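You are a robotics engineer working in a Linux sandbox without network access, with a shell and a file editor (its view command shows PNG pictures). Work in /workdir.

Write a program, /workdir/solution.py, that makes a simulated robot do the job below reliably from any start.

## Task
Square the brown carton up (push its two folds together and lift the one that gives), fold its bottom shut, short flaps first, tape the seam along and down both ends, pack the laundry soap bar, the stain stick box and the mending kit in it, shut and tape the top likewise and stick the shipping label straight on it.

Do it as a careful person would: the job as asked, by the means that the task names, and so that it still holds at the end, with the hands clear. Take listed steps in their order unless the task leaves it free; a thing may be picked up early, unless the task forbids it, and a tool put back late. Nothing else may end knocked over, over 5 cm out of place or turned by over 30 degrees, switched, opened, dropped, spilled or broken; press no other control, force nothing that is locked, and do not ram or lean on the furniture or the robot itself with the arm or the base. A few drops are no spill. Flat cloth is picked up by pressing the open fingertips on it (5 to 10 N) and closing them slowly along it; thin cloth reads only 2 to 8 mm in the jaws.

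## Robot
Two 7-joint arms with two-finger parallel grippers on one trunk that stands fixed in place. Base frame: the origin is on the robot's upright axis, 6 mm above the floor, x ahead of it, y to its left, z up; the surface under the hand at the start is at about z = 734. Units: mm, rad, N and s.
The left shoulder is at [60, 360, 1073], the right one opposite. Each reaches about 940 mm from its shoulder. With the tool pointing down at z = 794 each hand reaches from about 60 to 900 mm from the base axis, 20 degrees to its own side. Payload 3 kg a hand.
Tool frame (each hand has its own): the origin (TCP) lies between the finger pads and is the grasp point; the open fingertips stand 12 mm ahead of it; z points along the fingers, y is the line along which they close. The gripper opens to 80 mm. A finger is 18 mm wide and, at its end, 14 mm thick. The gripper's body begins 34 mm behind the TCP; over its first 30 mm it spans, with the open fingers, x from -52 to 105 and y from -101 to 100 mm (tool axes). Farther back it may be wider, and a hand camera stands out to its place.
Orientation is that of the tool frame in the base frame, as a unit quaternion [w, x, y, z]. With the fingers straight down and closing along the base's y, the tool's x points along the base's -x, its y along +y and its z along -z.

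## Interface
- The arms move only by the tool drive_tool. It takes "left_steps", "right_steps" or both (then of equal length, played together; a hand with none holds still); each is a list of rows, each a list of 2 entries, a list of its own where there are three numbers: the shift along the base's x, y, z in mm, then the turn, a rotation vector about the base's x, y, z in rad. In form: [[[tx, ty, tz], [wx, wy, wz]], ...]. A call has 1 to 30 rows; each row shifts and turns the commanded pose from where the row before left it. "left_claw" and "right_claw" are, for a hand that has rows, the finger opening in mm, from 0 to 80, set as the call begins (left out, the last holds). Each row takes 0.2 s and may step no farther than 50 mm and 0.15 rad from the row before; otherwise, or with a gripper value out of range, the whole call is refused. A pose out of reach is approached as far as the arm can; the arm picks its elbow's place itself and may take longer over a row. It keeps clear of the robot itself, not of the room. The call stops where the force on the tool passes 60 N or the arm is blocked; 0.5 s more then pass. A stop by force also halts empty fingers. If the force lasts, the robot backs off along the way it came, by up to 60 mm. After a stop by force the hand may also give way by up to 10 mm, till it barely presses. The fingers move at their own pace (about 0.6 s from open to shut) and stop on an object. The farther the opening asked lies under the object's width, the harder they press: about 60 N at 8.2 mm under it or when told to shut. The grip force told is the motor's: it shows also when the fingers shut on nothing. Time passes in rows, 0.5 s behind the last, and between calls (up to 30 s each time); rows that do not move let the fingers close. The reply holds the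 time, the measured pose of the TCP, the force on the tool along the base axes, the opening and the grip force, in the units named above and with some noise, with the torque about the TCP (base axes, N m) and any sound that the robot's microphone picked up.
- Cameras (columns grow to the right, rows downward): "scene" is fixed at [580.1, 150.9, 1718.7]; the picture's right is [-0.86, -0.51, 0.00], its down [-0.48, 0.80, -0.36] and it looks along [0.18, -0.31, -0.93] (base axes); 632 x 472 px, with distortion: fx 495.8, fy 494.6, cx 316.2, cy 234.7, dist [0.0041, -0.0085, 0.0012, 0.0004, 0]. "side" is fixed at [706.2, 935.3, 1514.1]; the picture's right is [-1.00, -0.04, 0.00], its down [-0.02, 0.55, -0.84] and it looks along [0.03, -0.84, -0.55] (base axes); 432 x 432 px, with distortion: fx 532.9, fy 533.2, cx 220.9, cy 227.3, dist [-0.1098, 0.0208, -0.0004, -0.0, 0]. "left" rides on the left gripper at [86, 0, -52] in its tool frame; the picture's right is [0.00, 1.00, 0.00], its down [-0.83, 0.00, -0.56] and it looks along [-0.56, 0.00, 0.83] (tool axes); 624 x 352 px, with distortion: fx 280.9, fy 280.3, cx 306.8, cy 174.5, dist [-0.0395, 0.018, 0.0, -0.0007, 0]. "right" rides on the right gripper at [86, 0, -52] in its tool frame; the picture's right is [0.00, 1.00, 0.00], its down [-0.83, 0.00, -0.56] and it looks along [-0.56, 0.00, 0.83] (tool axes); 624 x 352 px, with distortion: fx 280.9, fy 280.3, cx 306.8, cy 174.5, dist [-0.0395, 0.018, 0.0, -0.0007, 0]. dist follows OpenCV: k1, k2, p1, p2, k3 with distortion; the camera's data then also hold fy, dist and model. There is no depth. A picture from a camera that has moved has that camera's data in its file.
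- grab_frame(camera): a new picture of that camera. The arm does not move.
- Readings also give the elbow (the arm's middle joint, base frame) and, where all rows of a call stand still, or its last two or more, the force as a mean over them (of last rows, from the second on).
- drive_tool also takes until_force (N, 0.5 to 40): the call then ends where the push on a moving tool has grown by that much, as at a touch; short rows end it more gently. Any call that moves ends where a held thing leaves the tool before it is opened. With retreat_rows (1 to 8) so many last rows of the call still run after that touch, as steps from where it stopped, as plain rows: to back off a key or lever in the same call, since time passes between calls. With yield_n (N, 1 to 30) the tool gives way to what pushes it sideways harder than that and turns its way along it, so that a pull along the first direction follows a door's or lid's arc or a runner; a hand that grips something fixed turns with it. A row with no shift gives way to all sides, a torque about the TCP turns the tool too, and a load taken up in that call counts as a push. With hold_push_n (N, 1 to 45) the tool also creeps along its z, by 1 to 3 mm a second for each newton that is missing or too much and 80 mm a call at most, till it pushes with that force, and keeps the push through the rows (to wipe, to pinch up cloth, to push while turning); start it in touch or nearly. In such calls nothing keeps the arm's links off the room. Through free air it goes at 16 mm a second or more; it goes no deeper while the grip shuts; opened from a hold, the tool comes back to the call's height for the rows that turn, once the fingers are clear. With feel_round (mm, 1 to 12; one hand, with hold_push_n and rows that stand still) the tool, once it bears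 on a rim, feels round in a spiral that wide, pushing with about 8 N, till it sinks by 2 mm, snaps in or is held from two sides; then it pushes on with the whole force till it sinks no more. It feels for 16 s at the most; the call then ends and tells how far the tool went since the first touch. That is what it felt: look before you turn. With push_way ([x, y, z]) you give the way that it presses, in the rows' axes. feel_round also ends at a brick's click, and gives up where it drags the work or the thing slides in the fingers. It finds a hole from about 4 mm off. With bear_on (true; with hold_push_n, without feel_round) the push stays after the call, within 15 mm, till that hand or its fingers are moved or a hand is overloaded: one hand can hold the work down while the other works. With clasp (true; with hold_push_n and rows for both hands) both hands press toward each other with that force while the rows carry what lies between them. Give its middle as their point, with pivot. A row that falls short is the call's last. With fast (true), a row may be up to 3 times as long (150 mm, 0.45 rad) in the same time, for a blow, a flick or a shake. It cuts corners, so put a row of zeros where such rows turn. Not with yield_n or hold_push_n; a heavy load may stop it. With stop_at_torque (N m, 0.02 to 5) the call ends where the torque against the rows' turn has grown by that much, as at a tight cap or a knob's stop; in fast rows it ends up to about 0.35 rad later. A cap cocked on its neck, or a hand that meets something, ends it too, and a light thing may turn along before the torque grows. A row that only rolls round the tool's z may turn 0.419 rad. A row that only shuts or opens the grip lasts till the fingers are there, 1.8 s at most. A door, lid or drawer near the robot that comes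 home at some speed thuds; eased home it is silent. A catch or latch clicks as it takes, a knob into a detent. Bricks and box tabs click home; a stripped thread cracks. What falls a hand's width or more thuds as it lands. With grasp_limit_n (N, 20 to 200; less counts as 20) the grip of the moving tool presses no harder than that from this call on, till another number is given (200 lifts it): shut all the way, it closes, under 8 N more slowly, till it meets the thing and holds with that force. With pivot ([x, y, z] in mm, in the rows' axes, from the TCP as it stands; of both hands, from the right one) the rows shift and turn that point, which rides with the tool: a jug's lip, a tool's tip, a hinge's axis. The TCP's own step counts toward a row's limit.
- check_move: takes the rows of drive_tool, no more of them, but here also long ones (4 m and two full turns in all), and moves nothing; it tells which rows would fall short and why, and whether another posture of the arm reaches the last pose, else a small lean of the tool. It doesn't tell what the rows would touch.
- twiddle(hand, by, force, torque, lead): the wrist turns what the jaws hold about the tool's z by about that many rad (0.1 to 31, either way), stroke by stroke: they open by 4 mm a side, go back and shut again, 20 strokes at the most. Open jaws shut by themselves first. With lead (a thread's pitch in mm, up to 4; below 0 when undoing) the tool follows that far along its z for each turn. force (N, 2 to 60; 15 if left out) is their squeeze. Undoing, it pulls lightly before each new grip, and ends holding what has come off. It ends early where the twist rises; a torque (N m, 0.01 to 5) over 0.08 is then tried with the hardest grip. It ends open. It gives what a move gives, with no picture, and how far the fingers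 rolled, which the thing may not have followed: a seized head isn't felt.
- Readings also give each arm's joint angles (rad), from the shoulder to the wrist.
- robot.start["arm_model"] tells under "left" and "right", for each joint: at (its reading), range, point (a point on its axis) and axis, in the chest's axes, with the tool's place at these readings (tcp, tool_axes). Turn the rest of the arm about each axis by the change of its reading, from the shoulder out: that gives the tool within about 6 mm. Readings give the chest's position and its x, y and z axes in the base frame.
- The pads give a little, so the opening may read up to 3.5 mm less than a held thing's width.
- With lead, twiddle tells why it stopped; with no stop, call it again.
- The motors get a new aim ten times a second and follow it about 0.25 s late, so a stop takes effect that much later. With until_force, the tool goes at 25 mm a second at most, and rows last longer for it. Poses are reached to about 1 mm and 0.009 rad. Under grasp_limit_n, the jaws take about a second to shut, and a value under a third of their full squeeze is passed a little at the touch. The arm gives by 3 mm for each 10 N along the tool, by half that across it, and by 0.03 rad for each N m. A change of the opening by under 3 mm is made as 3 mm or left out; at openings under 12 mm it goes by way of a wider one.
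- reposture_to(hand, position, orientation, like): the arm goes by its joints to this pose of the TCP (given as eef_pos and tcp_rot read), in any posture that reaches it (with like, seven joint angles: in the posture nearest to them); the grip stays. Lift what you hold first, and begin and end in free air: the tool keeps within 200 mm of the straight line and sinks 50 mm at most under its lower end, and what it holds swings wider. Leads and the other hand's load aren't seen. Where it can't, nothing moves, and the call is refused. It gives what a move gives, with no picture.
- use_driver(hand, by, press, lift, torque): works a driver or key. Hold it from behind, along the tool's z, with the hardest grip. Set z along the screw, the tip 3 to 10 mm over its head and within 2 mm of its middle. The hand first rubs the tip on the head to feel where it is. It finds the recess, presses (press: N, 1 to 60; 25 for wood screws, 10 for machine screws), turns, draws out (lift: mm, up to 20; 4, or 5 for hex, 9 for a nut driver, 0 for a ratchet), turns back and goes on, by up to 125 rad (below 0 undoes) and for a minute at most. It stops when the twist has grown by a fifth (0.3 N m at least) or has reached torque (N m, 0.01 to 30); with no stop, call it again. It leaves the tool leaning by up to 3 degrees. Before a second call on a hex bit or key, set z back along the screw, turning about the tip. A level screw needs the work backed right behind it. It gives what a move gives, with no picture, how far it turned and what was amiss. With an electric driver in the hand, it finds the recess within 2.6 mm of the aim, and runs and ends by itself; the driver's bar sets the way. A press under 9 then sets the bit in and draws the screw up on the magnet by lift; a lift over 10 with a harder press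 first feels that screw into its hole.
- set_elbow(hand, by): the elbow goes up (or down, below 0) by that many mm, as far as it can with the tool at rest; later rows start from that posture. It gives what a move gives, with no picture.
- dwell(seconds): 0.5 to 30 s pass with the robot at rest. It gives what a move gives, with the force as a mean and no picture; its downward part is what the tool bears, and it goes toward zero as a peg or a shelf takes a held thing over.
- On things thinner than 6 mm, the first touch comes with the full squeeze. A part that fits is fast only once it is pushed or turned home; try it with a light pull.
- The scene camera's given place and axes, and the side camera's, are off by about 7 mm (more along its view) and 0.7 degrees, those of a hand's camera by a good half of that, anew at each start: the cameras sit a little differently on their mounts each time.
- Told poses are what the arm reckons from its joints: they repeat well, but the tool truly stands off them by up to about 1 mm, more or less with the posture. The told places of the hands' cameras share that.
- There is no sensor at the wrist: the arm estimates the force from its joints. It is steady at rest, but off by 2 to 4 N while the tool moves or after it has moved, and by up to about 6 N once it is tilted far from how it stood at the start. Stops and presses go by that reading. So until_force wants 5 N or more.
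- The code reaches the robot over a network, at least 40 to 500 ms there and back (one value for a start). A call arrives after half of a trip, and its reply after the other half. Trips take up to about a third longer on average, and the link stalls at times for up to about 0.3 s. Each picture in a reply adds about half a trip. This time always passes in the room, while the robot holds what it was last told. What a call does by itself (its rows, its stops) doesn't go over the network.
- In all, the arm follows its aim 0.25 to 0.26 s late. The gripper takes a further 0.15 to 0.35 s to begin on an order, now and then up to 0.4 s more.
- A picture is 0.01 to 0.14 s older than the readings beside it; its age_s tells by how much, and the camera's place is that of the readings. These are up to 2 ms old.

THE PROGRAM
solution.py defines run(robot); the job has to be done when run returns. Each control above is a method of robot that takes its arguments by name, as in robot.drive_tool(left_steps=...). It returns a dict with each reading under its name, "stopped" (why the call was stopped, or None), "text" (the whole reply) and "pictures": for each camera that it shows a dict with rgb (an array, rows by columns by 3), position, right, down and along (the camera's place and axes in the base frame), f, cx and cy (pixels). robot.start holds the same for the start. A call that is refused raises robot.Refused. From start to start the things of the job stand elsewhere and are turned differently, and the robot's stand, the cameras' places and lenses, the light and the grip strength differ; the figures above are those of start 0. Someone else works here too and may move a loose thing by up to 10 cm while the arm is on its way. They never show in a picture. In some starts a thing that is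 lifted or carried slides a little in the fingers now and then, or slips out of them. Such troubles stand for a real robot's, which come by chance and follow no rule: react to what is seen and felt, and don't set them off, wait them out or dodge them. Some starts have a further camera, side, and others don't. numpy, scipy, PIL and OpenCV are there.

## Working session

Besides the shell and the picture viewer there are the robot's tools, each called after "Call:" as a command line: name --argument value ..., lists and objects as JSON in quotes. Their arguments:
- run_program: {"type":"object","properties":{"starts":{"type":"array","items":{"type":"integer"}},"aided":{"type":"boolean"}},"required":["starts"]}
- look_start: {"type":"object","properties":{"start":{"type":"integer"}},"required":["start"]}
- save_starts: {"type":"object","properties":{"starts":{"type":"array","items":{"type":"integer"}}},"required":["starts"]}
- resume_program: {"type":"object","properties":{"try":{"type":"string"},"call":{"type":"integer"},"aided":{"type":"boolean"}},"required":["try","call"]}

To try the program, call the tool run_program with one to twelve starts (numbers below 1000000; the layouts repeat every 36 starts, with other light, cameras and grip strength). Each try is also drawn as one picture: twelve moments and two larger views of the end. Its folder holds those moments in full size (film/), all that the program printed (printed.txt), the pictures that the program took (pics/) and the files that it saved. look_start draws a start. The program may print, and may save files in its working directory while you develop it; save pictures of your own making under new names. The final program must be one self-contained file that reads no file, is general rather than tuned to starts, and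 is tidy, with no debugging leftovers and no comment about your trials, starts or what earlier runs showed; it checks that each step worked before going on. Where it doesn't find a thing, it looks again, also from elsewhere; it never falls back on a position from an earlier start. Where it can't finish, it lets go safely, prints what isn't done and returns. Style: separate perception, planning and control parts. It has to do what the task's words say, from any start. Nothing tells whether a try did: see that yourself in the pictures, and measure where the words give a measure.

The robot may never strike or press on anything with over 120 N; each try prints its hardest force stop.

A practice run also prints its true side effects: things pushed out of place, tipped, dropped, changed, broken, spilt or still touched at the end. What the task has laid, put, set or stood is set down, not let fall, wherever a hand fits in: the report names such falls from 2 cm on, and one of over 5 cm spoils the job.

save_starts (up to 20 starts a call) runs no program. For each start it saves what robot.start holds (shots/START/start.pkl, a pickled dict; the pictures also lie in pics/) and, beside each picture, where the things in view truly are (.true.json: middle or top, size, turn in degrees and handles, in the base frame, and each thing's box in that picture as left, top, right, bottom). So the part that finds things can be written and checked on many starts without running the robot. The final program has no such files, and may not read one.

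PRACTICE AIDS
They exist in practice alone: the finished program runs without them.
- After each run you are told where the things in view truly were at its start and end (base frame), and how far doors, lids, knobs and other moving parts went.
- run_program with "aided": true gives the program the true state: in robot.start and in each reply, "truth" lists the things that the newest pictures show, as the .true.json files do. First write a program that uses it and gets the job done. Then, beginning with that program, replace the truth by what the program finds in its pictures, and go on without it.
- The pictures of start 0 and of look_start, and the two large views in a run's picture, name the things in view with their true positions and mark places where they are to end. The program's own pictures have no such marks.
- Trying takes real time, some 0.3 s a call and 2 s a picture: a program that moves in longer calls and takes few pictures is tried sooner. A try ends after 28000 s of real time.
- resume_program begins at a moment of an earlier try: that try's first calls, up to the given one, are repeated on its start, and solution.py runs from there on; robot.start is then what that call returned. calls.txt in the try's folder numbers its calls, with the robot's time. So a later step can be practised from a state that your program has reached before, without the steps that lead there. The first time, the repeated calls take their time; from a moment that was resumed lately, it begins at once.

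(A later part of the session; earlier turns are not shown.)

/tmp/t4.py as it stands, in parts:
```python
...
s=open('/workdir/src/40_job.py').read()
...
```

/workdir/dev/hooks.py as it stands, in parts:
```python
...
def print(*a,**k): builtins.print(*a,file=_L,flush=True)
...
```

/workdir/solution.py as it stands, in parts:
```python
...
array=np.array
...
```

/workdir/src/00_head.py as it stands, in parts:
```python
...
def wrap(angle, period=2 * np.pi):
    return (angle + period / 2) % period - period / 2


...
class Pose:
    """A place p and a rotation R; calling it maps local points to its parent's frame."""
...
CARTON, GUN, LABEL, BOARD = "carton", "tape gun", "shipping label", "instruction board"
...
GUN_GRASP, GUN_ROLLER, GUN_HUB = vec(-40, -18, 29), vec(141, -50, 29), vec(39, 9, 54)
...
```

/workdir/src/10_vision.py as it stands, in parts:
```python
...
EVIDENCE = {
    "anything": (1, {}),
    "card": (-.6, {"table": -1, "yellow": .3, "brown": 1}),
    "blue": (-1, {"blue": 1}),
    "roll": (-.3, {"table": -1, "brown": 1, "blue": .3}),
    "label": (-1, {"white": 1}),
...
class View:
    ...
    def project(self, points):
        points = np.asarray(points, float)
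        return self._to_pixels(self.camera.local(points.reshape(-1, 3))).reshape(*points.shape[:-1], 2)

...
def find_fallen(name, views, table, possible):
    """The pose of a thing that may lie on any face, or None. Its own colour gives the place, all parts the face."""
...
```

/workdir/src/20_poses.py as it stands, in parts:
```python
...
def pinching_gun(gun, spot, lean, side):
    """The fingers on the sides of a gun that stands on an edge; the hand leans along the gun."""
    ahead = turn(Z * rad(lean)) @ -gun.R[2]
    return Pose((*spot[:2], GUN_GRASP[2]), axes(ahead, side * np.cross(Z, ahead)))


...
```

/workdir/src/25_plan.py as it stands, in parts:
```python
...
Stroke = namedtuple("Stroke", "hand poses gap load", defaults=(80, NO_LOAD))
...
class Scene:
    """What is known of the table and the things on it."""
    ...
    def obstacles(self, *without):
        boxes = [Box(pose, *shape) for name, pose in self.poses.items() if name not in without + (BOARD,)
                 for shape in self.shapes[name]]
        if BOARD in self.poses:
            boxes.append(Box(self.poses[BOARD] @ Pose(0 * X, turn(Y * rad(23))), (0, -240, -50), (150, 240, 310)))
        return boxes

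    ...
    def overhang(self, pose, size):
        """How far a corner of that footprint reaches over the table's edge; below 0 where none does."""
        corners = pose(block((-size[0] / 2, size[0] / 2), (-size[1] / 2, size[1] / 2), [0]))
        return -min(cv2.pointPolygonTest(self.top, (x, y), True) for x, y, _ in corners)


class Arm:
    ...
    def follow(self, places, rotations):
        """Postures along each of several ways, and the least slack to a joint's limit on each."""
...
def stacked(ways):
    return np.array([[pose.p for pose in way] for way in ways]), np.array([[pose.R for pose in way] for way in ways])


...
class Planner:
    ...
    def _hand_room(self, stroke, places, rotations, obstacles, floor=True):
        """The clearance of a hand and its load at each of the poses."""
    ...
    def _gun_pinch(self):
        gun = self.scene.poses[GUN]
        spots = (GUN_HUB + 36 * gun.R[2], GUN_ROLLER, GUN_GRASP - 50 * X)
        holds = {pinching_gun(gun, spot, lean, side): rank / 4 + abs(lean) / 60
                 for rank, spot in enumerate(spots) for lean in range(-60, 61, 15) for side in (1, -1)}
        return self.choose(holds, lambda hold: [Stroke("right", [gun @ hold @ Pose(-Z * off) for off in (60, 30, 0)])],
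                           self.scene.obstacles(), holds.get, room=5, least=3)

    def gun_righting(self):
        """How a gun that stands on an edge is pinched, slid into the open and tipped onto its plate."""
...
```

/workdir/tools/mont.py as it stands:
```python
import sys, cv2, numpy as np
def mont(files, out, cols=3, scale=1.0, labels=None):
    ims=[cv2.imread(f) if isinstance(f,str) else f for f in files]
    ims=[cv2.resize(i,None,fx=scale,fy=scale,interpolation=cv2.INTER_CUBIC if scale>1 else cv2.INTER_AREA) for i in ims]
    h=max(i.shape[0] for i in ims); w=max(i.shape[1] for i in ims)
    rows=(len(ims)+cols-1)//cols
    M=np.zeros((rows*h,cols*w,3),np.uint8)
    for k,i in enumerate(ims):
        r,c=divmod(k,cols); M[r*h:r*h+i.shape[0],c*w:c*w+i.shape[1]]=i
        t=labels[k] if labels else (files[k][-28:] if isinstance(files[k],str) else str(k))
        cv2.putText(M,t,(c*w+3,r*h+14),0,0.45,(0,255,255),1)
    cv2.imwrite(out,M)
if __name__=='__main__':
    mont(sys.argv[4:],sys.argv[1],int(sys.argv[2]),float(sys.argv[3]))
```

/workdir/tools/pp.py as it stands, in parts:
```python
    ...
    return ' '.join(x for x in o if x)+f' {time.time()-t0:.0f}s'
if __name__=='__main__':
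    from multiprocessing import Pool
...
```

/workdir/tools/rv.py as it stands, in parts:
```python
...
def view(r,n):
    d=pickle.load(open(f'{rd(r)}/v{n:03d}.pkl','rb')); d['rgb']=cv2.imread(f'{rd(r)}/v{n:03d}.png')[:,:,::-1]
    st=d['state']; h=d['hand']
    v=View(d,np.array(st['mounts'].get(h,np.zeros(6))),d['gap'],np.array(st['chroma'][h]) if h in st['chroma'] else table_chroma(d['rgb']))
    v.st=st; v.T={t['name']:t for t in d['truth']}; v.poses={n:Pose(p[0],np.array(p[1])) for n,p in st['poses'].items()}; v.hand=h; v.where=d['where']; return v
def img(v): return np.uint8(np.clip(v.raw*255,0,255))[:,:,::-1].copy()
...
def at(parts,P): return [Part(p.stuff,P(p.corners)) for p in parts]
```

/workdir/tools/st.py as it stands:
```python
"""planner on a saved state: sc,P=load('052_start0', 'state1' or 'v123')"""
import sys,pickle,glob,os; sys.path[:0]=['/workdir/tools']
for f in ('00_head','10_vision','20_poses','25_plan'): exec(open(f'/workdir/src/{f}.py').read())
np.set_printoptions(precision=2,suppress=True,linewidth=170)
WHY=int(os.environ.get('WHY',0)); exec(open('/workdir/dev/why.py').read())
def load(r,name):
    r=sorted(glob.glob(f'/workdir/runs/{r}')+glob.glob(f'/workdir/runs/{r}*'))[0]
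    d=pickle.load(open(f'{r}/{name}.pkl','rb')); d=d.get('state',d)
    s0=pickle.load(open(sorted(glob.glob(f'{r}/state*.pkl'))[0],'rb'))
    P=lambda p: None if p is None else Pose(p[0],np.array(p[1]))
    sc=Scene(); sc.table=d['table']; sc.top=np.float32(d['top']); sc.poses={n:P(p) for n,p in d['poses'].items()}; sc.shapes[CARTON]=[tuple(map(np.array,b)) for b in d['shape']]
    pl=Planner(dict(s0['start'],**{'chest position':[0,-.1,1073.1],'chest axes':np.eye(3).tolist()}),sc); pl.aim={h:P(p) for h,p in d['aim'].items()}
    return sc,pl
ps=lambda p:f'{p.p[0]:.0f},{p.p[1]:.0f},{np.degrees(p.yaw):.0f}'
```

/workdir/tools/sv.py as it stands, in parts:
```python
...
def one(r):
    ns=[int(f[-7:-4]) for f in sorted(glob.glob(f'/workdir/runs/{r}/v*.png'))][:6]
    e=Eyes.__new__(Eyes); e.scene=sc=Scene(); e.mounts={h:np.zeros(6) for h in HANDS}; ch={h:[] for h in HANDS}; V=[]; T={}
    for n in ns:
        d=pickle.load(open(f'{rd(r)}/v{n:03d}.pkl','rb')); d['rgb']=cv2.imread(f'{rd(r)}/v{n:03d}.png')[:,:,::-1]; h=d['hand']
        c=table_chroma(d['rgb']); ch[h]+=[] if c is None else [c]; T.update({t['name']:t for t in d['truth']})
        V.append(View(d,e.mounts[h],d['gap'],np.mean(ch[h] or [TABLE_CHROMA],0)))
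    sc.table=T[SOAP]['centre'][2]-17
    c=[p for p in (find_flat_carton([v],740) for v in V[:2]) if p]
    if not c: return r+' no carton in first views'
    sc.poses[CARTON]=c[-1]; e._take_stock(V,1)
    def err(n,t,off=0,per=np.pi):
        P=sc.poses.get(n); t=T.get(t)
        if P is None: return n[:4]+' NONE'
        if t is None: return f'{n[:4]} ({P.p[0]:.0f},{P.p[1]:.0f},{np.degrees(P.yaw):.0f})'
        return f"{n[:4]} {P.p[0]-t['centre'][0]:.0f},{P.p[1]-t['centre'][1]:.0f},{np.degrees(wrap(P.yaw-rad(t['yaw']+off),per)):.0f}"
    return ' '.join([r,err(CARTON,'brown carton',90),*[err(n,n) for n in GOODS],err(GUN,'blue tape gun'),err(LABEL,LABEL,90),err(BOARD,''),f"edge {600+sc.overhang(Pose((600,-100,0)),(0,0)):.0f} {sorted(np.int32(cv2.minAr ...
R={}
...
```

```bash
cd /workdir && for s in 2039 2042 2044 2046 2048; do echo "== $s"; grep -n "DROP" -A60 runs/112_start$s*/log.txt | grep -E "PIC|find_fallen|!!" | cut -c1-170 | head -9; done; cat tools/rv.py tools/fv.py
```

```text
== 2039
544-[139] snap<look PIC right carto:684,-162,884/-10/t90 soap:685,180,764/99 stick:727,282,765/25 kit:770,171,761/-107 label:902,271,822/-90 tape:767,-257,834/-135/t90 bb
545-     find_fallen tape gun -> 746.9,-237.9,-133.1 
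548-[142] snap<look PIC right carto:684,-162,884/-10/t90 soap:685,180,764/99 stick:727,282,765/25 kit:770,171,761/-107 label:902,271,822/-90 tape:767,-257,834/-135/t90 bb
551-[145] snap<look PIC right carto:684,-162,884/-10/t90 soap:685,180,764/99 stick:727,282,765/25 kit:770,171,761/-107 label:902,271,822/-90 tape:767,-257,834/-135/t90 bb
552-     find_fallen tape gun -> 750.0,-233.5,-135.4 
559-[152] snap<look PIC right carto:626,-145,884/-9/t90 soap:685,180,764/99 stick:727,282,765/25 kit:770,171,761/-107 label:902,271,822/-90 tape:811,-195,797/-82/t90 bb=5
560-     find_fallen tape gun -> None 
563-[155] snap<look PIC right carto:626,-145,884/-9/t90 soap:685,180,764/99 stick:727,282,765/25 kit:770,171,761/-107 label:902,271,822/-90 tape:811,-195,797/-82/t90 bb=5
564-     find_fallen tape gun -> None 
== 2042
154-[122] snap<look PIC right carto:671,-143,880/-11/t90 soap:589,138,760/-122 stick:619,234,761/-3 kit:777,165,757/-111 label:870,146,818/-96 tape:955,-233,793/165/t90 b
155-     find_fallen tape gun -> None 
158-[125] snap<look PIC right carto:671,-143,880/-11/t90 soap:589,138,760/-122 stick:619,234,761/-3 kit:777,165,757/-111 label:870,146,818/-96 tape:955,-233,793/165/t90 b
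159-     find_fallen tape gun -> None 
162-[128] snap<look PIC right carto:671,-143,880/-11/t90 soap:589,138,760/-122 stick:619,234,761/-3 kit:777,165,757/-111 label:870,146,818/-96 tape:955,-233,793/165/t90 b
163-     find_fallen tape gun -> 1050.3,-228.5,-3.3 
166-[131] snap<look PIC right carto:671,-143,880/-11/t90 soap:589,138,760/-122 stick:619,234,761/-3 kit:777,165,757/-111 label:870,146,818/-96 tape:955,-233,793/165/t90 b
169-[134] snap<look PIC right carto:671,-143,880/-11/t90 soap:589,138,760/-122 stick:619,234,761/-3 kit:777,165,757/-111 label:870,146,818/-96 tape:955,-233,793/165/t90 b
170-     find_fallen tape gun -> 963.1,-207.4,164.6 
== 2044
539-[136] snap<look PIC right carto:619,-164,882/-10/t90 soap:517,73,762/4 stick:634,93,763/-5 kit:662,188,759/94 label:800,126,821/-101 tape:857,-225,795/-171/t90 bb=53 
540-     find_fallen tape gun -> 855.6,-196.5,-171.0 
543-[139] snap<look PIC right carto:619,-164,882/-10/t90 soap:517,73,762/4 stick:634,93,763/-5 kit:662,188,759/94 label:800,126,821/-101 tape:857,-225,795/-171/t90 leafl:
547-[143] snap<look PIC right carto:619,-164,882/-10/t90 soap:517,73,762/4 stick:634,93,763/-5 kit:662,188,759/94 label:800,126,821/-101 tape:857,-225,795/-171/t90 feede:
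548-     find_fallen tape gun -> 855.9,-195.6,-171.4 
562-[156] snap<look PIC right carto:619,-164,882/-10/t90 soap:517,73,762/4 stick:634,93,763/-5 kit:662,188,759/94 label:800,126,821/-101 tape:788,-316,795/-171/t90 bb=53 
563-     find_fallen tape gun -> None 
566-[159] snap<look PIC right carto:619,-164,882/-10/t90 soap:517,73,762/4 stick:634,93,763/-5 kit:662,188,759/94 label:800,126,821/-101 tape:788,-316,795/-171/t90 bb=53 
567-     find_fallen tape gun -> None 
== 2046
537-[134] snap<look PIC right carto:684,-197,868/-15/t90 soap:844,24,748/-6 stick:646,148,749/-60 kit:747,41,745/-99 label:923,127,806/-78 tape:943,-435,758/167/t176 bb=5
538-     find_fallen tape gun -> None 
541-[137] snap<look PIC right carto:684,-197,868/-15/t90 soap:844,24,748/-6 stick:646,148,749/-60 kit:747,41,745/-99 label:923,127,806/-78 bb=53 fb=53 lb=90 rb=92 bw=92 l
542-     find_fallen tape gun -> None 
545-[140] snap<look PIC right carto:684,-197,868/-15/t90 soap:844,24,748/-6 stick:646,148,749/-60 kit:747,41,745/-99 label:923,127,806/-78 tape:943,-439,758/166/t176 bb=5
546-     find_fallen tape gun -> None 
549-[143] snap<look PIC right carto:684,-197,868/-15/t90 soap:844,24,748/-6 stick:646,148,749/-60 kit:747,41,745/-99 label:923,127,806/-78 bb=53 fb=53 lb=90 rb=92 bw=92 l
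550-     find_fallen tape gun -> None 
553-[146] snap<look PIC right carto:684,-197,868/-15/t90 soap:844,24,748/-6 stick:646,148,749/-60 kit:747,41,745/-99 label:923,127,806/-78 bb=53 fb=53 lb=90 rb=92 bw=92 l
== 2048
153-[121] snap<look PIC right carto:670,-192,878/-16/t90 soap:586,95,758/59 stick:613,233,759/38 kit:719,127,755/-109 label:872,177,816/-120 bb=53 fb=53 lb=92 rb=90 bw=92
154-     find_fallen tape gun -> None 
157-[124] snap<look PIC right carto:670,-192,878/-16/t90 soap:586,95,758/59 stick:613,233,759/38 kit:719,127,755/-109 label:872,177,816/-120 leafl:1143,-183,874/-88 bb=53
158-     find_fallen tape gun -> None 
162-[128] snap<look PIC right carto:670,-192,878/-16/t90 soap:586,95,758/59 stick:613,233,759/38 kit:719,127,755/-109 label:872,177,816/-120 tape:959,-466,769/-175/t176 b
163-     find_fallen tape gun -> None 
166-[131] snap<look PIC right carto:670,-192,878/-16/t90 soap:586,95,758/59 stick:613,233,759/38 kit:719,127,755/-109 label:872,177,816/-120 bb=53 fb=53 lb=92 rb=90 bw=92
167-     find_fallen tape gun -> None 
170-[134] snap<look PIC right carto:670,-192,878/-16/t90 soap:586,95,758/59 stick:613,233,759/38 kit:719,127,755/-109 label:872,177,816/-120 bb=53 fb=53 lb=92 rb=90 bw=92
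"""load views of a run"""
import sys,pickle,glob; sys.path[:0]=['/workdir/tools']
from mont import mont
for f in ('00_head','10_vision','20_poses'): exec(open(f'/workdir/src/{f}.py').read())
np.set_printoptions(precision=1,suppress=True,linewidth=170)
def rd(r): return sorted(glob.glob(f'/workdir/runs/{r}')+glob.glob(f'/workdir/runs/{r}*'))[0]
def view(r,n):
    d=pickle.load(open(f'{rd(r)}/v{n:03d}.pkl','rb')); d['rgb']=cv2.imread(f'{rd(r)}/v{n:03d}.png')[:,:,::-1]
    st=d['state']; h=d['hand']
    v=View(d,np.array(st['mounts'].get(h,np.zeros(6))),d['gap'],np.array(st['chroma'][h]) if h in st['chroma'] else table_chroma(d['rgb']))
    v.st=st; v.T={t['name']:t for t in d['truth']}; v.poses={n:Pose(p[0],np.array(p[1])) for n,p in st['poses'].items()}; v.hand=h; v.where=d['where']; return v
def img(v): return np.uint8(np.clip(v.raw*255,0,255))[:,:,::-1].copy()
def draw(v,models,im=None):
    if im is None: im=img(v)
    for parts in models:
        w,s,n,st=silhouette(parts,v)
        for p in s: cv2.circle(im,tuple(np.int32(p*8)),6,(0,0,255),-1,cv2.LINE_AA,3)
    return im
def at(parts,P): return [Part(p.stuff,P(p.corners)) for p in parts]
"""views from a final-build run's pics, with the state of a dev run"""
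from st import *
import json
from mont import mont
def fview(run,name,st,gap=80):
    d=json.load(open(f'/workdir/runs/{run}/pics/{name}.json')); d['rgb']=cv2.imread(f'/workdir/runs/{run}/pics/{name}.png')[:,:,::-1]
    h=name.split('_')[1]
    return View(d,np.array(st['mounts'][h]),gap,np.array(st['chroma'][h]))
def draw(v,models):
    im=np.uint8(np.clip(v.raw*255,0,255))[:,:,::-1].copy()
    for parts in models:
        w,s,n,st=silhouette(parts,v)
        for p in s: cv2.circle(im,tuple(np.int32(p*8)),6,(0,0,255),-1,cv2.LINE_AA,3)
    return im
```

```bash
cd /workdir && cat > /tmp/t1.py <<'E'
from st import *
import time,glob,re
for run,n in (('112_start2039',152),('112_start2044',156),('112_start2042',None)):
    if n is None:
        n=[int(f[-7:-4]) for f in sorted(glob.glob(f'/workdir/runs/{run}*/v*.pkl')) if int(f[-7:-4])>134][:1]
        print(n); 
        if not n: continue
    print(run)
import rv
def state_after(run,ns):
    sc,P=load(run,f'v{ns[-1]}')
    vs=[rv.view(run,n) for n in ns]
    g=rv.find_fallen(GUN,vs,sc.table,sc.in_the_open)
    sc.poses[GUN]=Pose(g.p,g.R); return sc,P
for run,ns in (('112_start2039',(139,142,145)),('112_start2044',(136,139,143)),('112_start2042',(128,131,134))):
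    sc,P=state_after(run,ns); g=sc.poses[GUN]
    print(run,g.p,g.R[2],'board',ps(sc.poses[BOARD]),'carton',ps(sc.poses[CARTON]))
    t=time.time(); pin=P._gun_pinch(); print('pinch',pin and (pin.option.p,pin.option.R[:,2],(g@pin.option).p,(g@pin.option).R[:,2],(g@pin.option).R[:,0]),time.time()-t)
    t=time.time(); pl=P.gun_righting(); print(pl and (ps(pl.option),pl.option.p,pl.option.R[2]),time.time()-t)
    if pl:
        for p in pl.strokes[1].poses: print('   ',p.p,p.R[:,2],p.R[:,0])
E
./py /tmp/t1.py
```

```text
112_start2039
112_start2044
[]
112_start2039 [ 750.  -233.5  837.7] [-0.8 -0.6  0. ] board 1046,16,1 carton 704,-78,-10
pinch (array([ 10.6, -13.2,  29. ]), array([0.4, 0.9, 0. ]), array([ 758.3, -266. ,  837.4]), array([ 0.4,  0.4, -0.9]), array([-0.6, -0.6, -0.5])) 0.03041672706604004
('690,-554,-98', array([ 689.8, -553.8,  747.9]), array([-0., -0.,  1.])) 0.6963584423065186
    [ 758.3 -266.   837.4] [ 0.4  0.4 -0.9] [-0.6 -0.6 -0.5]
    [ 754.8 -344.9  838.2] [ 0.4  0.4 -0.9] [-0.6 -0.6 -0.5]
    [ 751.2 -423.8  839. ] [ 0.4  0.4 -0.9] [-0.6 -0.6 -0.5]
    [ 747.6 -502.8  839.8] [ 0.4  0.4 -0.9] [-0.6 -0.6 -0.5]
    [ 744.  -581.7  840.6] [ 0.4  0.4 -0.9] [-0.6 -0.6 -0.5]
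    [ 740.4 -660.6  841.4] [ 0.4  0.4 -0.9] [-0.6 -0.6 -0.5]
    [ 739.  -661.9  841.4] [ 0.4  0.3 -0.9] [-0.7 -0.6 -0.5]
    [ 737.6 -663.1  841.4] [ 0.4  0.3 -0.9] [-0.7 -0.5 -0.5]
    [ 736.1 -664.1  841.4] [ 0.4  0.3 -0.9] [-0.7 -0.5 -0.5]
    [ 734.5 -665.1  841.4] [ 0.4  0.2 -0.9] [-0.8 -0.4 -0.5]
    [ 698.6 -603.   835.7] [ 0.7 -0.3 -0.6] [-0.6 -0.7 -0.4]
112_start2044 [ 855.9 -195.6  793.2] [ 0.4 -0.9  0. ] board 966,-172,0 carton 641,-80,-11
pinch None 0.05610942840576172
None 0.31853365898132324
112_start2042 [ 963.1 -207.4  790.9] [ 0.4 -0.9  0. ] board 1008,-76,-11 carton 691,-59,-11
pinch None 0.06388568878173828
None 0.3272831439971924
```

```bash
cd /workdir && ./py tools/mont.py /tmp/m.png 3 0.7 runs/112_start2039*/v139.png runs/112_start2042*/v122.png runs/112_start2042*/v125.png runs/112_start2042*/v128.png runs/112_start2046*/v134.png runs/112_start2046*/v140.png runs/112_start2048*/v121.png runs/112_start2048*/v128.png runs/112_start2044*/v156.png
```

```text
(no output)
```

View /tmp/m.png

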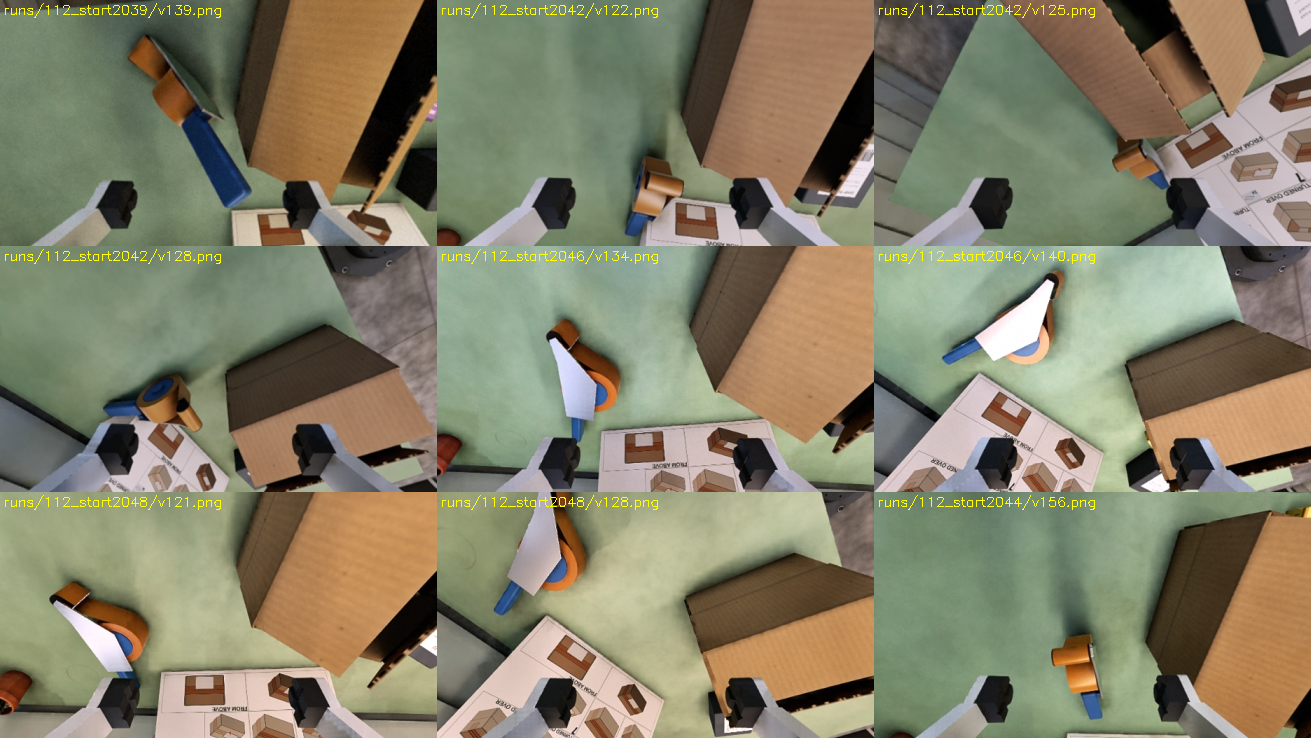

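```bash
cd /workdir && cat dev/why.py && cat > /tmp/t1.py <<'E'
from st import *
import time,glob,re
import rv
def state_after(run,ns):
    sc,P=load(run,f'v{ns[-1]}')
    vs=[rv.view(run,n) for n in ns]
    g=rv.find_fallen(GUN,vs,sc.table,sc.in_the_open)
    sc.poses[GUN]=Pose(g.p,g.R); return sc,P
for run,ns in (('112_start2044',(136,139,143)),('112_start2042',(128,131,134))):
    sc,P=state_after(run,ns); gun=sc.poses[GUN]
    print(run,gun.p,gun.R[2],'board',ps(sc.poses[BOARD]),'carton',ps(sc.poses[CARTON]),sc.shapes[CARTON])
    spots = (GUN_HUB + 36 * gun.R[2], GUN_ROLLER, GUN_GRASP - 50 * X)
    for rank,spot in enumerate(spots):
        for lean in range(-60,61,30):
            for side in (1,-1):
                h=pinching_gun(gun,spot,lean,side); s=Stroke('right',[gun@h@Pose(-Z*o) for o in (60,30,0)])
                w=stacked([s.poses])
                rooms={n[:6]:int(P._hand_room(s,*w,[b for b in sc.obstacles() if not any(b.pose is c.pose for c in sc.obstacles(n))] if n!=BOARD else sc.obstacles()[-1:]).min()) for n in (GUN,CARTON,BOARD)}
                print(rank,lean,side,s.poses[-1].p,s.poses[-1].R[:,2],rooms,P.arms['right'].follow(*w)[1].round(2))
E
./py /tmp/t1.py
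```

```text
_choose=Planner.choose
def choose_why(self,options,strokes_of,obstacles,cost_of=lambda o:0,**kw):
    options=list(options); r=_choose(self,options,strokes_of,obstacles,cost_of,**kw)
    if (r is None and WHY) or WHY>1:
        import sys
        ok=[o for o in options if np.isfinite(cost_of(o))] if r is None else [r.option]
        print('   WHY',sys._getframe(1).f_code.co_name,len(ok),'of',len(options))
        if ok:
            ok=ok[::max(1,len(ok)//300)]; S=[strokes_of(o) for o in ok]; cols=[]; Q=[]
            for same in zip(*S):
                s=same[0]; p,R=stacked([x.poses for x in same]); ro=self._hand_room(s,p,R,obstacles); m=np.ones(len(p)); w=np.full(ro.shape,99.); q=None
                if s.hand: q,m=self.arms[s.hand].follow(p,R); w=self._room(self.arms[s.hand].wrist_balls(q),56,obstacles)
                cols.append((ro,m,w,q,s.hand))
            k=np.argmax(np.min([np.minimum(np.minimum(c[0].min(1),c[2].min(1))/20,c[1]/.4) for c in cols],0))
            for ro,m,w,q,h in cols:
                t=''
                if h:
                    a=self.arms[h]; sl=np.minimum(q[k]-a.low-(0,0,0,.5,0,0,0),a.high-q[k]); i,j=np.unravel_index(sl.argmin(),sl.shape); t=f'slack {m[k]:.2f} pose{i} j{j+1} q={np.round(q[k,i],2)} wrist {w[k].min():.0f}@{w[k].argmin()}'
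                print(f'      {h} room {ro[k].min():.0f}@{ro[k].argmin()}',t)
    return r
Planner.choose=choose_why
112_start2044 [ 855.9 -195.6  793.2] [ 0.4 -0.9  0. ] board 966,-172,0 carton 641,-80,-11 [(array([-124.,  -89.,    0.]), array([124.,  89., 249.]))]
0 -60 1 [ 821.  -230.2  834.8] [-0.9 -0.1 -0.5] {'tape g': -53, 'carton': -53, 'instru': -53} [-1.]
0 -60 -1 [ 821.  -230.2  834.8] [-0.9 -0.1 -0.5] {'tape g': -53, 'carton': -53, 'instru': -53} [-1.]
0 -30 1 [ 821.  -230.2  834.8] [-0.5 -0.1 -0.9] {'tape g': 0, 'carton': 40, 'instru': 40} [-1.]
0 -30 -1 [ 821.  -230.2  834.8] [-0.5 -0.1 -0.9] {'tape g': 0, 'carton': 35, 'instru': 72} [-1.]
0 0 1 [ 821.  -230.2  834.8] [-0. -0. -1.] {'tape g': -11, 'carton': 0, 'instru': 89} [0.5]
0 0 -1 [ 821.  -230.2  834.8] [-0. -0. -1.] {'tape g': -7, 'carton': 27, 'instru': 140} [0.5]
0 30 1 [ 821.  -230.2  834.8] [ 0.5  0.1 -0.9] {'tape g': -33, 'carton': -38, 'instru': 126} [0.6]
0 30 -1 [ 821.  -230.2  834.8] [ 0.5  0.1 -0.9] {'tape g': -23, 'carton': -38, 'instru': 102} [0.7]
0 60 1 [ 821.  -230.2  834.8] [ 0.9  0.1 -0.5] {'tape g': -49, 'carton': -41, 'instru': 90} [0.1]
0 60 -1 [ 821.  -230.2  834.8] [ 0.9  0.1 -0.5] {'tape g': -49, 'carton': -41, 'instru': 42} [0.1]
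1 -60 1 [ 747.8 -241.3  890.4] [-0.9 -0.1 -0.5] {'tape g': -18, 'carton': -6, 'instru': 35} [-1.]
1 -60 -1 [ 747.8 -241.3  890.4] [-0.9 -0.1 -0.5] {'tape g': -6, 'carton': -6, 'instru': 35} [-1.]
1 -30 1 [ 747.8 -241.3  890.4] [-0.5 -0.1 -0.9] {'tape g': 9, 'carton': -14, 'instru': 130} [-1.]
1 -30 -1 [ 747.8 -241.3  890.4] [-0.5 -0.1 -0.9] {'tape g': 9, 'carton': -14, 'instru': 161} [-1.]
1 0 1 [ 747.8 -241.3  890.4] [-0. -0. -1.] {'tape g': 8, 'carton': -42, 'instru': 179} [0.5]
1 0 -1 [ 747.8 -241.3  890.4] [-0. -0. -1.] {'tape g': 8, 'carton': -42, 'instru': 201} [0.9]
1 30 1 [ 747.8 -241.3  890.4] [ 0.5  0.1 -0.9] {'tape g': 8, 'carton': -41, 'instru': 182} [0.6]
1 30 -1 [ 747.8 -241.3  890.4] [ 0.5  0.1 -0.9] {'tape g': 8, 'carton': -41, 'instru': 158} [0.6]
1 60 1 [ 747.8 -241.3  890.4] [ 0.9  0.1 -0.5] {'tape g': 8, 'carton': -34, 'instru': 146} [0.1]
1 60 -1 [ 747.8 -241.3  890.4] [ 0.9  0.1 -0.5] {'tape g': 8, 'carton': -34, 'instru': 98} [0.1]
2 -60 1 [ 949.7 -210.8  777.8] [-0.9 -0.1 -0.5] {'tape g': -117, 'carton': -117, 'instru': -117} [-1.]
2 -60 -1 [ 949.7 -210.8  777.8] [-0.9 -0.1 -0.5] {'tape g': -117, 'carton': -117, 'instru': -117} [-1.]
2 -30 1 [ 949.7 -210.8  777.8] [-0.5 -0.1 -0.9] {'tape g': -92, 'carton': -92, 'instru': -92} [-1.]
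2 -30 -1 [ 949.7 -210.8  777.8] [-0.5 -0.1 -0.9] {'tape g': -68, 'carton': -68, 'instru': -68} [-1.]
2 0 1 [ 949.7 -210.8  777.8] [-0. -0. -1.] {'tape g': -50, 'carton': -50, 'instru': -50} [-1.]
2 0 -1 [ 949.7 -210.8  777.8] [-0. -0. -1.] {'tape g': -13, 'carton': 0, 'instru': 0} [-1.]
2 30 1 [ 949.7 -210.8  777.8] [ 0.5  0.1 -0.9] {'tape g': -19, 'carton': 7, 'instru': 7} [-1.]
2 30 -1 [ 949.7 -210.8  777.8] [ 0.5  0.1 -0.9] {'tape g': -44, 'carton': 9, 'instru': 9} [-1.]
2 60 1 [ 949.7 -210.8  777.8] [ 0.9  0.1 -0.5] {'tape g': -62, 'carton': -9, 'instru': 8} [-1.]
2 60 -1 [ 949.7 -210.8  777.8] [ 0.9  0.1 -0.5] {'tape g': -62, 'carton': -14, 'instru': -14} [-1.]
112_start2042 [ 963.1 -207.4  790.9] [ 0.4 -0.9  0. ] board 1008,-76,-11 carton 691,-59,-11 [(array([-124.,  -89.,    0.]), array([124.,  89., 249.]))]
0 -60 1 [ 917.2 -224.8  832.5] [-0.8  0.2 -0.5] {'tape g': -97, 'carton': -97, 'instru': -97} [-1.]
0 -60 -1 [ 917.2 -224.8  832.5] [-0.8  0.2 -0.5] {'tape g': -97, 'carton': -97, 'instru': -97} [-1.]
0 -30 1 [ 917.2 -224.8  832.5] [-0.5  0.1 -0.9] {'tape g': -38, 'carton': -38, 'instru': -38} [-1.]
0 -30 -1 [ 917.2 -224.8  832.5] [-0.5  0.1 -0.9] {'tape g': 0, 'carton': 2, 'instru': 2} [-1.]
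0 0 1 [ 917.2 -224.8  832.5] [-0.  0. -1.] {'tape g': -11, 'carton': 10, 'instru': 10} [-1.]
0 0 -1 [ 917.2 -224.8  832.5] [-0.  0. -1.] {'tape g': -7, 'carton': 22, 'instru': 62} [-1.]
0 30 1 [ 917.2 -224.8  832.5] [ 0.5 -0.1 -0.9] {'tape g': -33, 'carton': -22, 'instru': 69} [0.3]
0 30 -1 [ 917.2 -224.8  832.5] [ 0.5 -0.1 -0.9] {'tape g': -23, 'carton': -4, 'instru': 74} [0.3]
0 60 1 [ 917.2 -224.8  832.5] [ 0.8 -0.2 -0.5] {'tape g': -49, 'carton': -52, 'instru': 74} [0.4]
0 60 -1 [ 917.2 -224.8  832.5] [ 0.8 -0.2 -0.5] {'tape g': -49, 'carton': -33, 'instru': 42} [-0.1]
1 -60 1 [ 845.8 -205.   888.2] [-0.8  0.2 -0.5] {'tape g': -33, 'carton': -33, 'instru': -33} [-1.]
1 -60 -1 [ 845.8 -205.   888.2] [-0.8  0.2 -0.5] {'tape g': -33, 'carton': -33, 'instru': -33} [-1.]
1 -30 1 [ 845.8 -205.   888.2] [-0.5  0.1 -0.9] {'tape g': 8, 'carton': 41, 'instru': 51} [-1.]
1 -30 -1 [ 845.8 -205.   888.2] [-0.5  0.1 -0.9] {'tape g': 8, 'carton': 3, 'instru': 92} [-1.]
1 0 1 [ 845.8 -205.   888.2] [-0.  0. -1.] {'tape g': 8, 'carton': 9, 'instru': 100} [-0.]
1 0 -1 [ 845.8 -205.   888.2] [-0.  0. -1.] {'tape g': 8, 'carton': -2, 'instru': 152} [-0.]
1 30 1 [ 845.8 -205.   888.2] [ 0.5 -0.1 -0.9] {'tape g': 8, 'carton': -34, 'instru': 158} [0.8]
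1 30 -1 [ 845.8 -205.   888.2] [ 0.5 -0.1 -0.9] {'tape g': 8, 'carton': -25, 'instru': 158} [0.8]
1 60 1 [ 845.8 -205.   888.2] [ 0.8 -0.2 -0.5] {'tape g': 8, 'carton': -64, 'instru': 146} [0.8]
1 60 -1 [ 845.8 -205.   888.2] [ 0.8 -0.2 -0.5] {'tape g': 8, 'carton': -64, 'instru': 98} [0.1]
2 -60 1 [1042.6 -259.4  775.5] [-0.8  0.2 -0.5] {'tape g': -85, 'carton': -85, 'instru': -85} [-1.]
2 -60 -1 [1042.6 -259.4  775.5] [-0.8  0.2 -0.5] {'tape g': -85, 'carton': -85, 'instru': -85} [-1.]
2 -30 1 [1042.6 -259.4  775.5] [-0.5  0.1 -0.9] {'tape g': -106, 'carton': -106, 'instru': -106} [-1.]
2 -30 -1 [1042.6 -259.4  775.5] [-0.5  0.1 -0.9] {'tape g': -106, 'carton': -106, 'instru': -106} [-1.]
2 0 1 [1042.6 -259.4  775.5] [-0.  0. -1.] {'tape g': -79, 'carton': -79, 'instru': -79} [-1.]
2 0 -1 [1042.6 -259.4  775.5] [-0.  0. -1.] {'tape g': -79, 'carton': -79, 'instru': -79} [-1.]
2 30 1 [1042.6 -259.4  775.5] [ 0.5 -0.1 -0.9] {'tape g': -72, 'carton': -72, 'instru': -72} [-1.]
2 30 -1 [1042.6 -259.4  775.5] [ 0.5 -0.1 -0.9] {'tape g': -66, 'carton': -66, 'instru': -66} [-1.]
2 60 1 [1042.6 -259.4  775.5] [ 0.8 -0.2 -0.5] {'tape g': -67, 'carton': -67, 'instru': -67} [-1.]
2 60 -1 [1042.6 -259.4  775.5] [ 0.8 -0.2 -0.5] {'tape g': -67, 'carton': -67, 'instru': -67} [-1.]
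```

```bash
cd /workdir && cat > tools/gf.py <<'E'
"""regression of find_fallen(GUN) on single views with truth"""
from rv import *
import re,time
exec(open('/workdir/src/25_plan.py').read())
from multiprocessing import Pool
cases=[]
for r in sorted(glob.glob('/workdir/runs/*/log.txt')):
    run=r.split('/')[-2]
    if int(run[:3])<80: continue
    L=open(r).read().split('\n'); k=0; mine=[]
    for i,l in enumerate(L):
        m=re.match(r'\[(\d+)\] snap<look PIC right.*tape:',l)
        if m and any('find_fallen tape' in x for x in L[i+1:i+6]): mine.append((run,int(m[1])))
    cases+=mine[:10] if run>='112' else mine[:3]
def scene_of(v):
    sc=Scene(); sc.table=v.st['table']; sc.top=np.float32(v.st['top']); sc.poses=dict(v.poses); return sc
def one(c):
    try: v=view(*c)
    except Exception as e: return None
    t=v.T['blue tape gun']; t0=time.time()
    g=find_fallen(GUN,[v],v.st['table'],scene_of(v).in_the_open)
    if g is None: return c,'none',t.get('tilt',0),time.time()-t0
    d=np.linalg.norm(g(0,0,29)-t['centre']); tilt=np.degrees(np.arccos(g.R[2,2].clip(-1,1)))
    return c,'ok' if d<25 and abs(tilt-t.get('tilt',0))<20 and abs(wrap(np.degrees(g.yaw)-t['yaw'],360))<15 else f'wrong{d:.0f}',t.get('tilt',0),time.time()-t0
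if __name__=='__main__':
    R=[r for r in Pool(2).map(one,cases) if r]
    print(len(R),'ok',sum(r[1]=='ok' for r in R),'none',sum(r[1]=='none' for r in R),'t',np.mean([r[3] for r in R]))
    bad=[r for r in R if r[1]!='ok']
    print(' '.join(f"{r[0][0][:3]}_{r[0][0][9:]}:{r[0][1]}={r[1]}/t{r[2]:.0f}" for r in bad))
    ims=[]
    for r in bad[:30]:
        v=view(*r[0]); im=img(v); im[cv2.morphologyEx(np.uint8(v.colours['blue']),cv2.MORPH_GRADIENT,np.ones((2,2)))>0]=(0,0,255)
        c=np.int32(v.project([v.T['blue tape gun']['centre']])[0]); im=cv2.copyMakeBorder(im,150,150,150,150,0)[np.clip(c[1],0,352)+40:np.clip(c[1],0,352)+260,np.clip(c[0],0,624)+40:np.clip(c[0],0,624)+260].copy()
        cv2.putText(im,f"{r[0][0][:3]}_{r[0][0][9:]}:{r[0][1]} {r[1]}",(2,12),0,.4,(0,255,255)); ims.append(im)
    while len(ims)%6: ims.append(np.zeros_like(ims[0]))
    cv2.imwrite('/tmp/m.png',np.vstack([np.hstack(ims[i:i+6]) for i in range(0,len(ims),6)]))
E
./py tools/gf.py
```

```text
94 ok 58 none 35 t 0.564238096805329
093_53:130=none/t90 093_53:133=none/t90 093_53:136=none/t90 098_53:131=none/t175 098_53:137=none/t176 098_53:140=none/t176 101_53:115=none/t53 101_53:119=none/t53 101_53:122=none/t53 109_2033:587=none/t0 112_2039:152=none/t90 112_2039:155=none/t90 112_2039:158=none/t90 112_2039:161=none/t90 112_2039:167=none/t90 112_2039:171=none/t90 112_2042:122=none/t90 112_2042:125=none/t90 112_2042:128=wrong98/t90 112_2042:131=none/t90 112_2042:134=none/t90 112_2044:143=none/t90 112_2044:156=none/t90 112_2044:159=none/t90 112_2044:162=none/t90 112_2044:165=none/t90 112_2044:171=none/t90 112_2046:134=none/t176 112_2046:140=none/t176 112_2046:149=none/t175 112_2046:155=none/t176 112_2046:158=none/t174 112_2048:128=none/t176 112_2048:137=none/t176 112_2049:139=none/t0 112_2049:142=none/t0
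```

View /tmp/m.png

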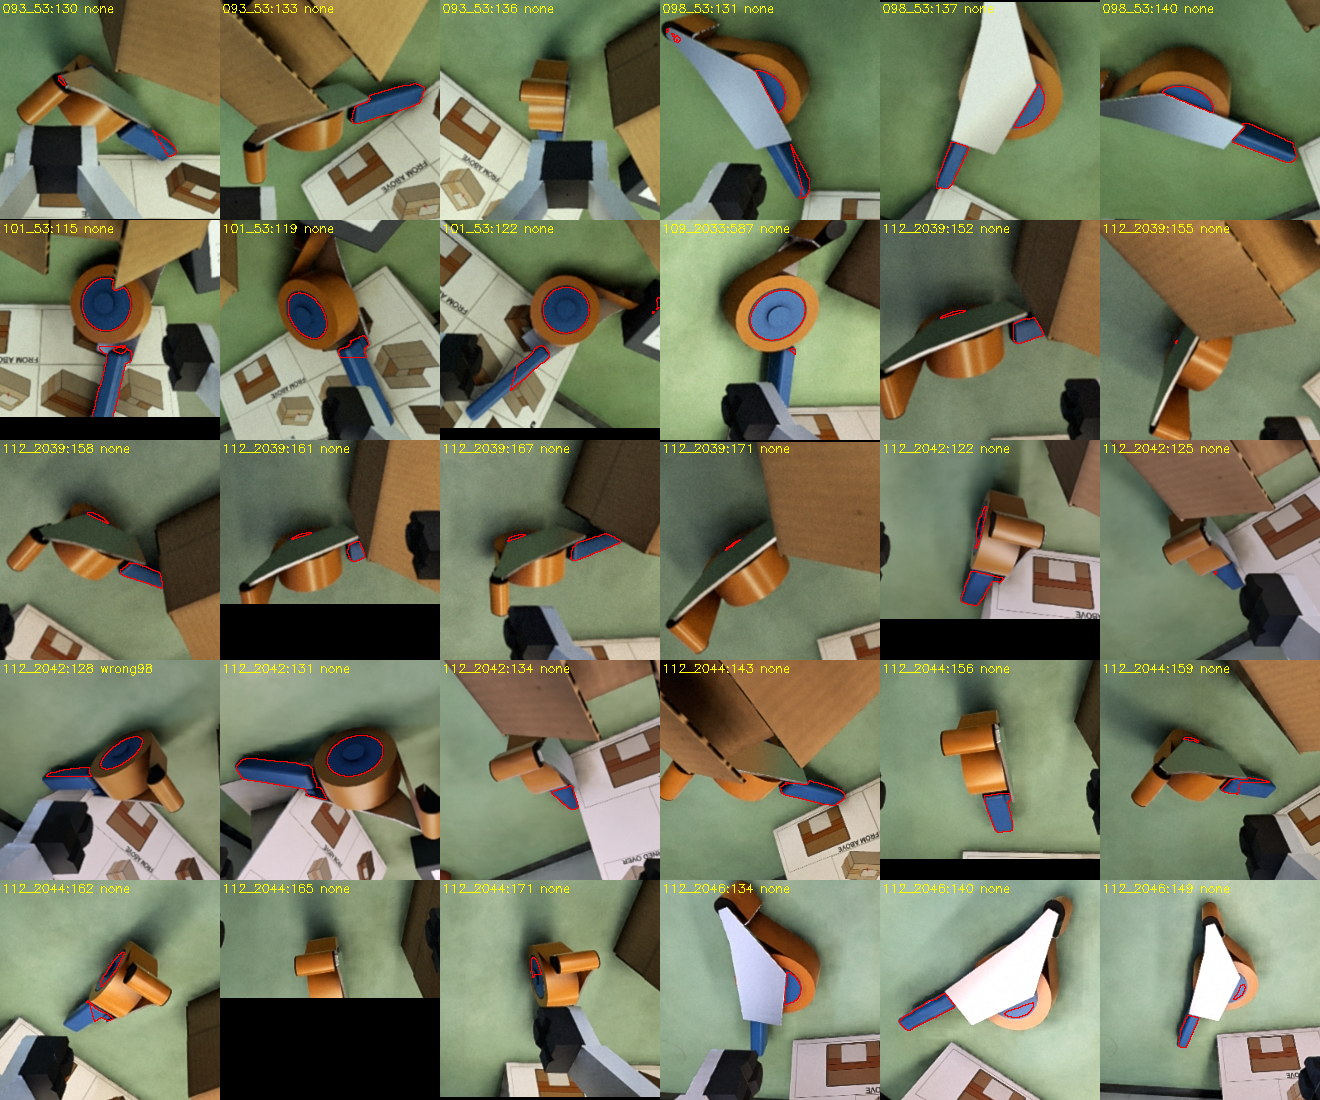

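```bash
cd /workdir && cat > tools/gf3.py <<'E'
"""regression of find_fallen(GUN): single views and triples; VAR file overrides"""
from gf import *
import os
if os.environ.get('VAR'): exec(open(os.environ['VAR']).read())
import rv
groups={}
for r,n in cases: groups.setdefault(r,[]).append(n)
def tc(r,n): return np.array(view(r,n).T['blue tape gun']['centre'])
sets=[(r,(n,)) for r,n in cases]
for r,ns in groups.items():
    for i in range(0,len(ns)-2,2):
        try:
            if np.linalg.norm(tc(r,ns[i])-tc(r,ns[i+2]))<8: sets.append((r,tuple(ns[i:i+3])))
        except Exception: pass
def one(c):
    try: vs=[view(c[0],n) for n in c[1]]
    except Exception as e: return None
    v=vs[-1]; t=v.T['blue tape gun']; t0=time.time(); sc=scene_of(v)
    g=find_fallen(GUN,vs,v.st['table'],lambda p: sc.overhang(Pose(p),(0,0))<40)
    if g is None: return c,'none',t.get('tilt',0),time.time()-t0
    d=np.linalg.norm(g(0,0,29)-t['centre']); tilt=np.degrees(np.arccos(g.R[2,2].clip(-1,1)))
    return c,'ok' if d<(25 if len(vs)==1 else 12) and abs(tilt-t.get('tilt',0))<20 and abs(wrap(np.degrees(g.yaw)-t['yaw'],360))<15 else f'wrong{d:.0f}',t.get('tilt',0),time.time()-t0
if __name__=='__main__':
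    A=[r for r in Pool(2).map(one,sets,1) if r]
    for k in (1,3):
        R=[r for r in A if len(r[0][1])==k]
        print(k,':',len(R),'ok',sum(r[1]=='ok' for r in R),'none',sum(r[1]=='none' for r in R),'t',np.mean([r[3] for r in R]).round(2))
        print(' '.join(f"{r[0][0][:3]}_{r[0][0][9:]}:{r[0][1][0]}={r[1]}/t{r[2]:.0f}" for r in R if r[1]!='ok'))
E
./py tools/gf3.py
```

```text
1 : 94 ok 69 none 22 t 0.46
093_53:130=none/t90 093_53:136=none/t90 098_53:131=none/t175 101_53:115=wrong313/t53 101_53:119=none/t53 101_53:122=wrong56/t53 109_2033:587=none/t0 112_2039:152=none/t90 112_2039:155=none/t90 112_2039:158=none/t90 112_2039:161=none/t90 112_2039:167=none/t90 112_2039:171=none/t90 112_2042:125=none/t90 112_2042:134=none/t90 112_2044:143=none/t90 112_2044:156=none/t90 112_2044:159=none/t90 112_2044:162=none/t90 112_2044:165=none/t90 112_2044:171=none/t90 112_2046:134=none/t176 112_2046:149=none/t175 112_2046:158=none/t174 112_2049:139=wrong112/t0
3 : 29 ok 24 none 5 t 1.69
101_53:115=none/t53 112_2039:155=none/t90 112_2039:161=none/t90 112_2044:159=none/t90 112_2046:149=none/t174
```

```bash
cd /workdir && cat > /tmp/v1.py <<'E'
EVIDENCE["blue"]=(-1,{"brown":-.2,"blue":1})
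E
VAR=/tmp/v1.py ./py tools/gf3.py
cat > /tmp/t2.py <<'E'
from rv import *
v=view('112_start2046',140); t=v.T['blue tape gun']; print(t)
g=find_fallen(GUN,[v,view('112_start2046',155)],v.st['table'],lambda p:p[0]<1150 and p[0]>300); print(g.p,g.R)
grid=np.stack(np.meshgrid(np.arange(-170,171,.5),np.arange(80,-81,-.5),[0]),-1)[:,:,0]
im=np.uint8(v.at(v.raw,g(grid))*255)[:,:,::-1].copy()
for x in range(-150,151,50): cv2.line(im,(2*(x+170),0),(2*(x+170),400),(0,0,0)); cv2.putText(im,str(x),(2*(x+170),10),0,.4,(0,0,255))
for y in range(-50,51,25): cv2.line(im,(0,2*(80-y)),(800,2*(80-y)),(0,0,0)); cv2.putText(im,str(y),(0,2*(80-y)),0,.4,(0,0,255))
cv2.imwrite('/tmp/m.png',im)
E
./py /tmp/t2.py
```

```text
1 : 94 ok 70 none 20 t 0.59
093_53:130=none/t90 093_53:136=none/t90 098_53:131=none/t175 101_53:115=wrong313/t53 101_53:119=wrong95/t53 101_53:122=wrong56/t53 103_73:162=wrong34/t0 109_2033:587=none/t0 112_2039:152=none/t90 112_2039:155=none/t90 112_2039:158=none/t90 112_2039:161=none/t90 112_2039:167=none/t90 112_2039:171=none/t90 112_2042:125=none/t90 112_2042:134=none/t90 112_2044:159=none/t90 112_2044:162=none/t90 112_2044:165=none/t90 112_2044:171=none/t90 112_2046:134=none/t176 112_2046:149=none/t175 112_2046:158=none/t174 112_2049:139=none/t0
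3 : 29 ok 24 none 5 t 1.95
101_53:115=none/t53 112_2039:155=none/t90 112_2039:161=none/t90 112_2044:159=none/t90 112_2046:149=none/t174
{'name': 'blue tape gun', 'centre': [943.0, -439.0, 758.0], 'size': [307.0, 125.0, 58.0], 'yaw': 166.0, 'tilt': 176, 'foot_top_z': [718.0, 798.0], 'handles': [[1030.0, -478.0, 752.0]]}Traceback (most recent call last):
  File "/tmp/t2.py", line 3, in <module>
    g=find_fallen(GUN,[v,view('112_start2046',155)],v.st['table'],lambda p:p[0]<1150 and p[0]>300); print(g.p,g.R)
                                                                                                          ^^^
AttributeError: 'NoneType' object has no attribute 'p'
```

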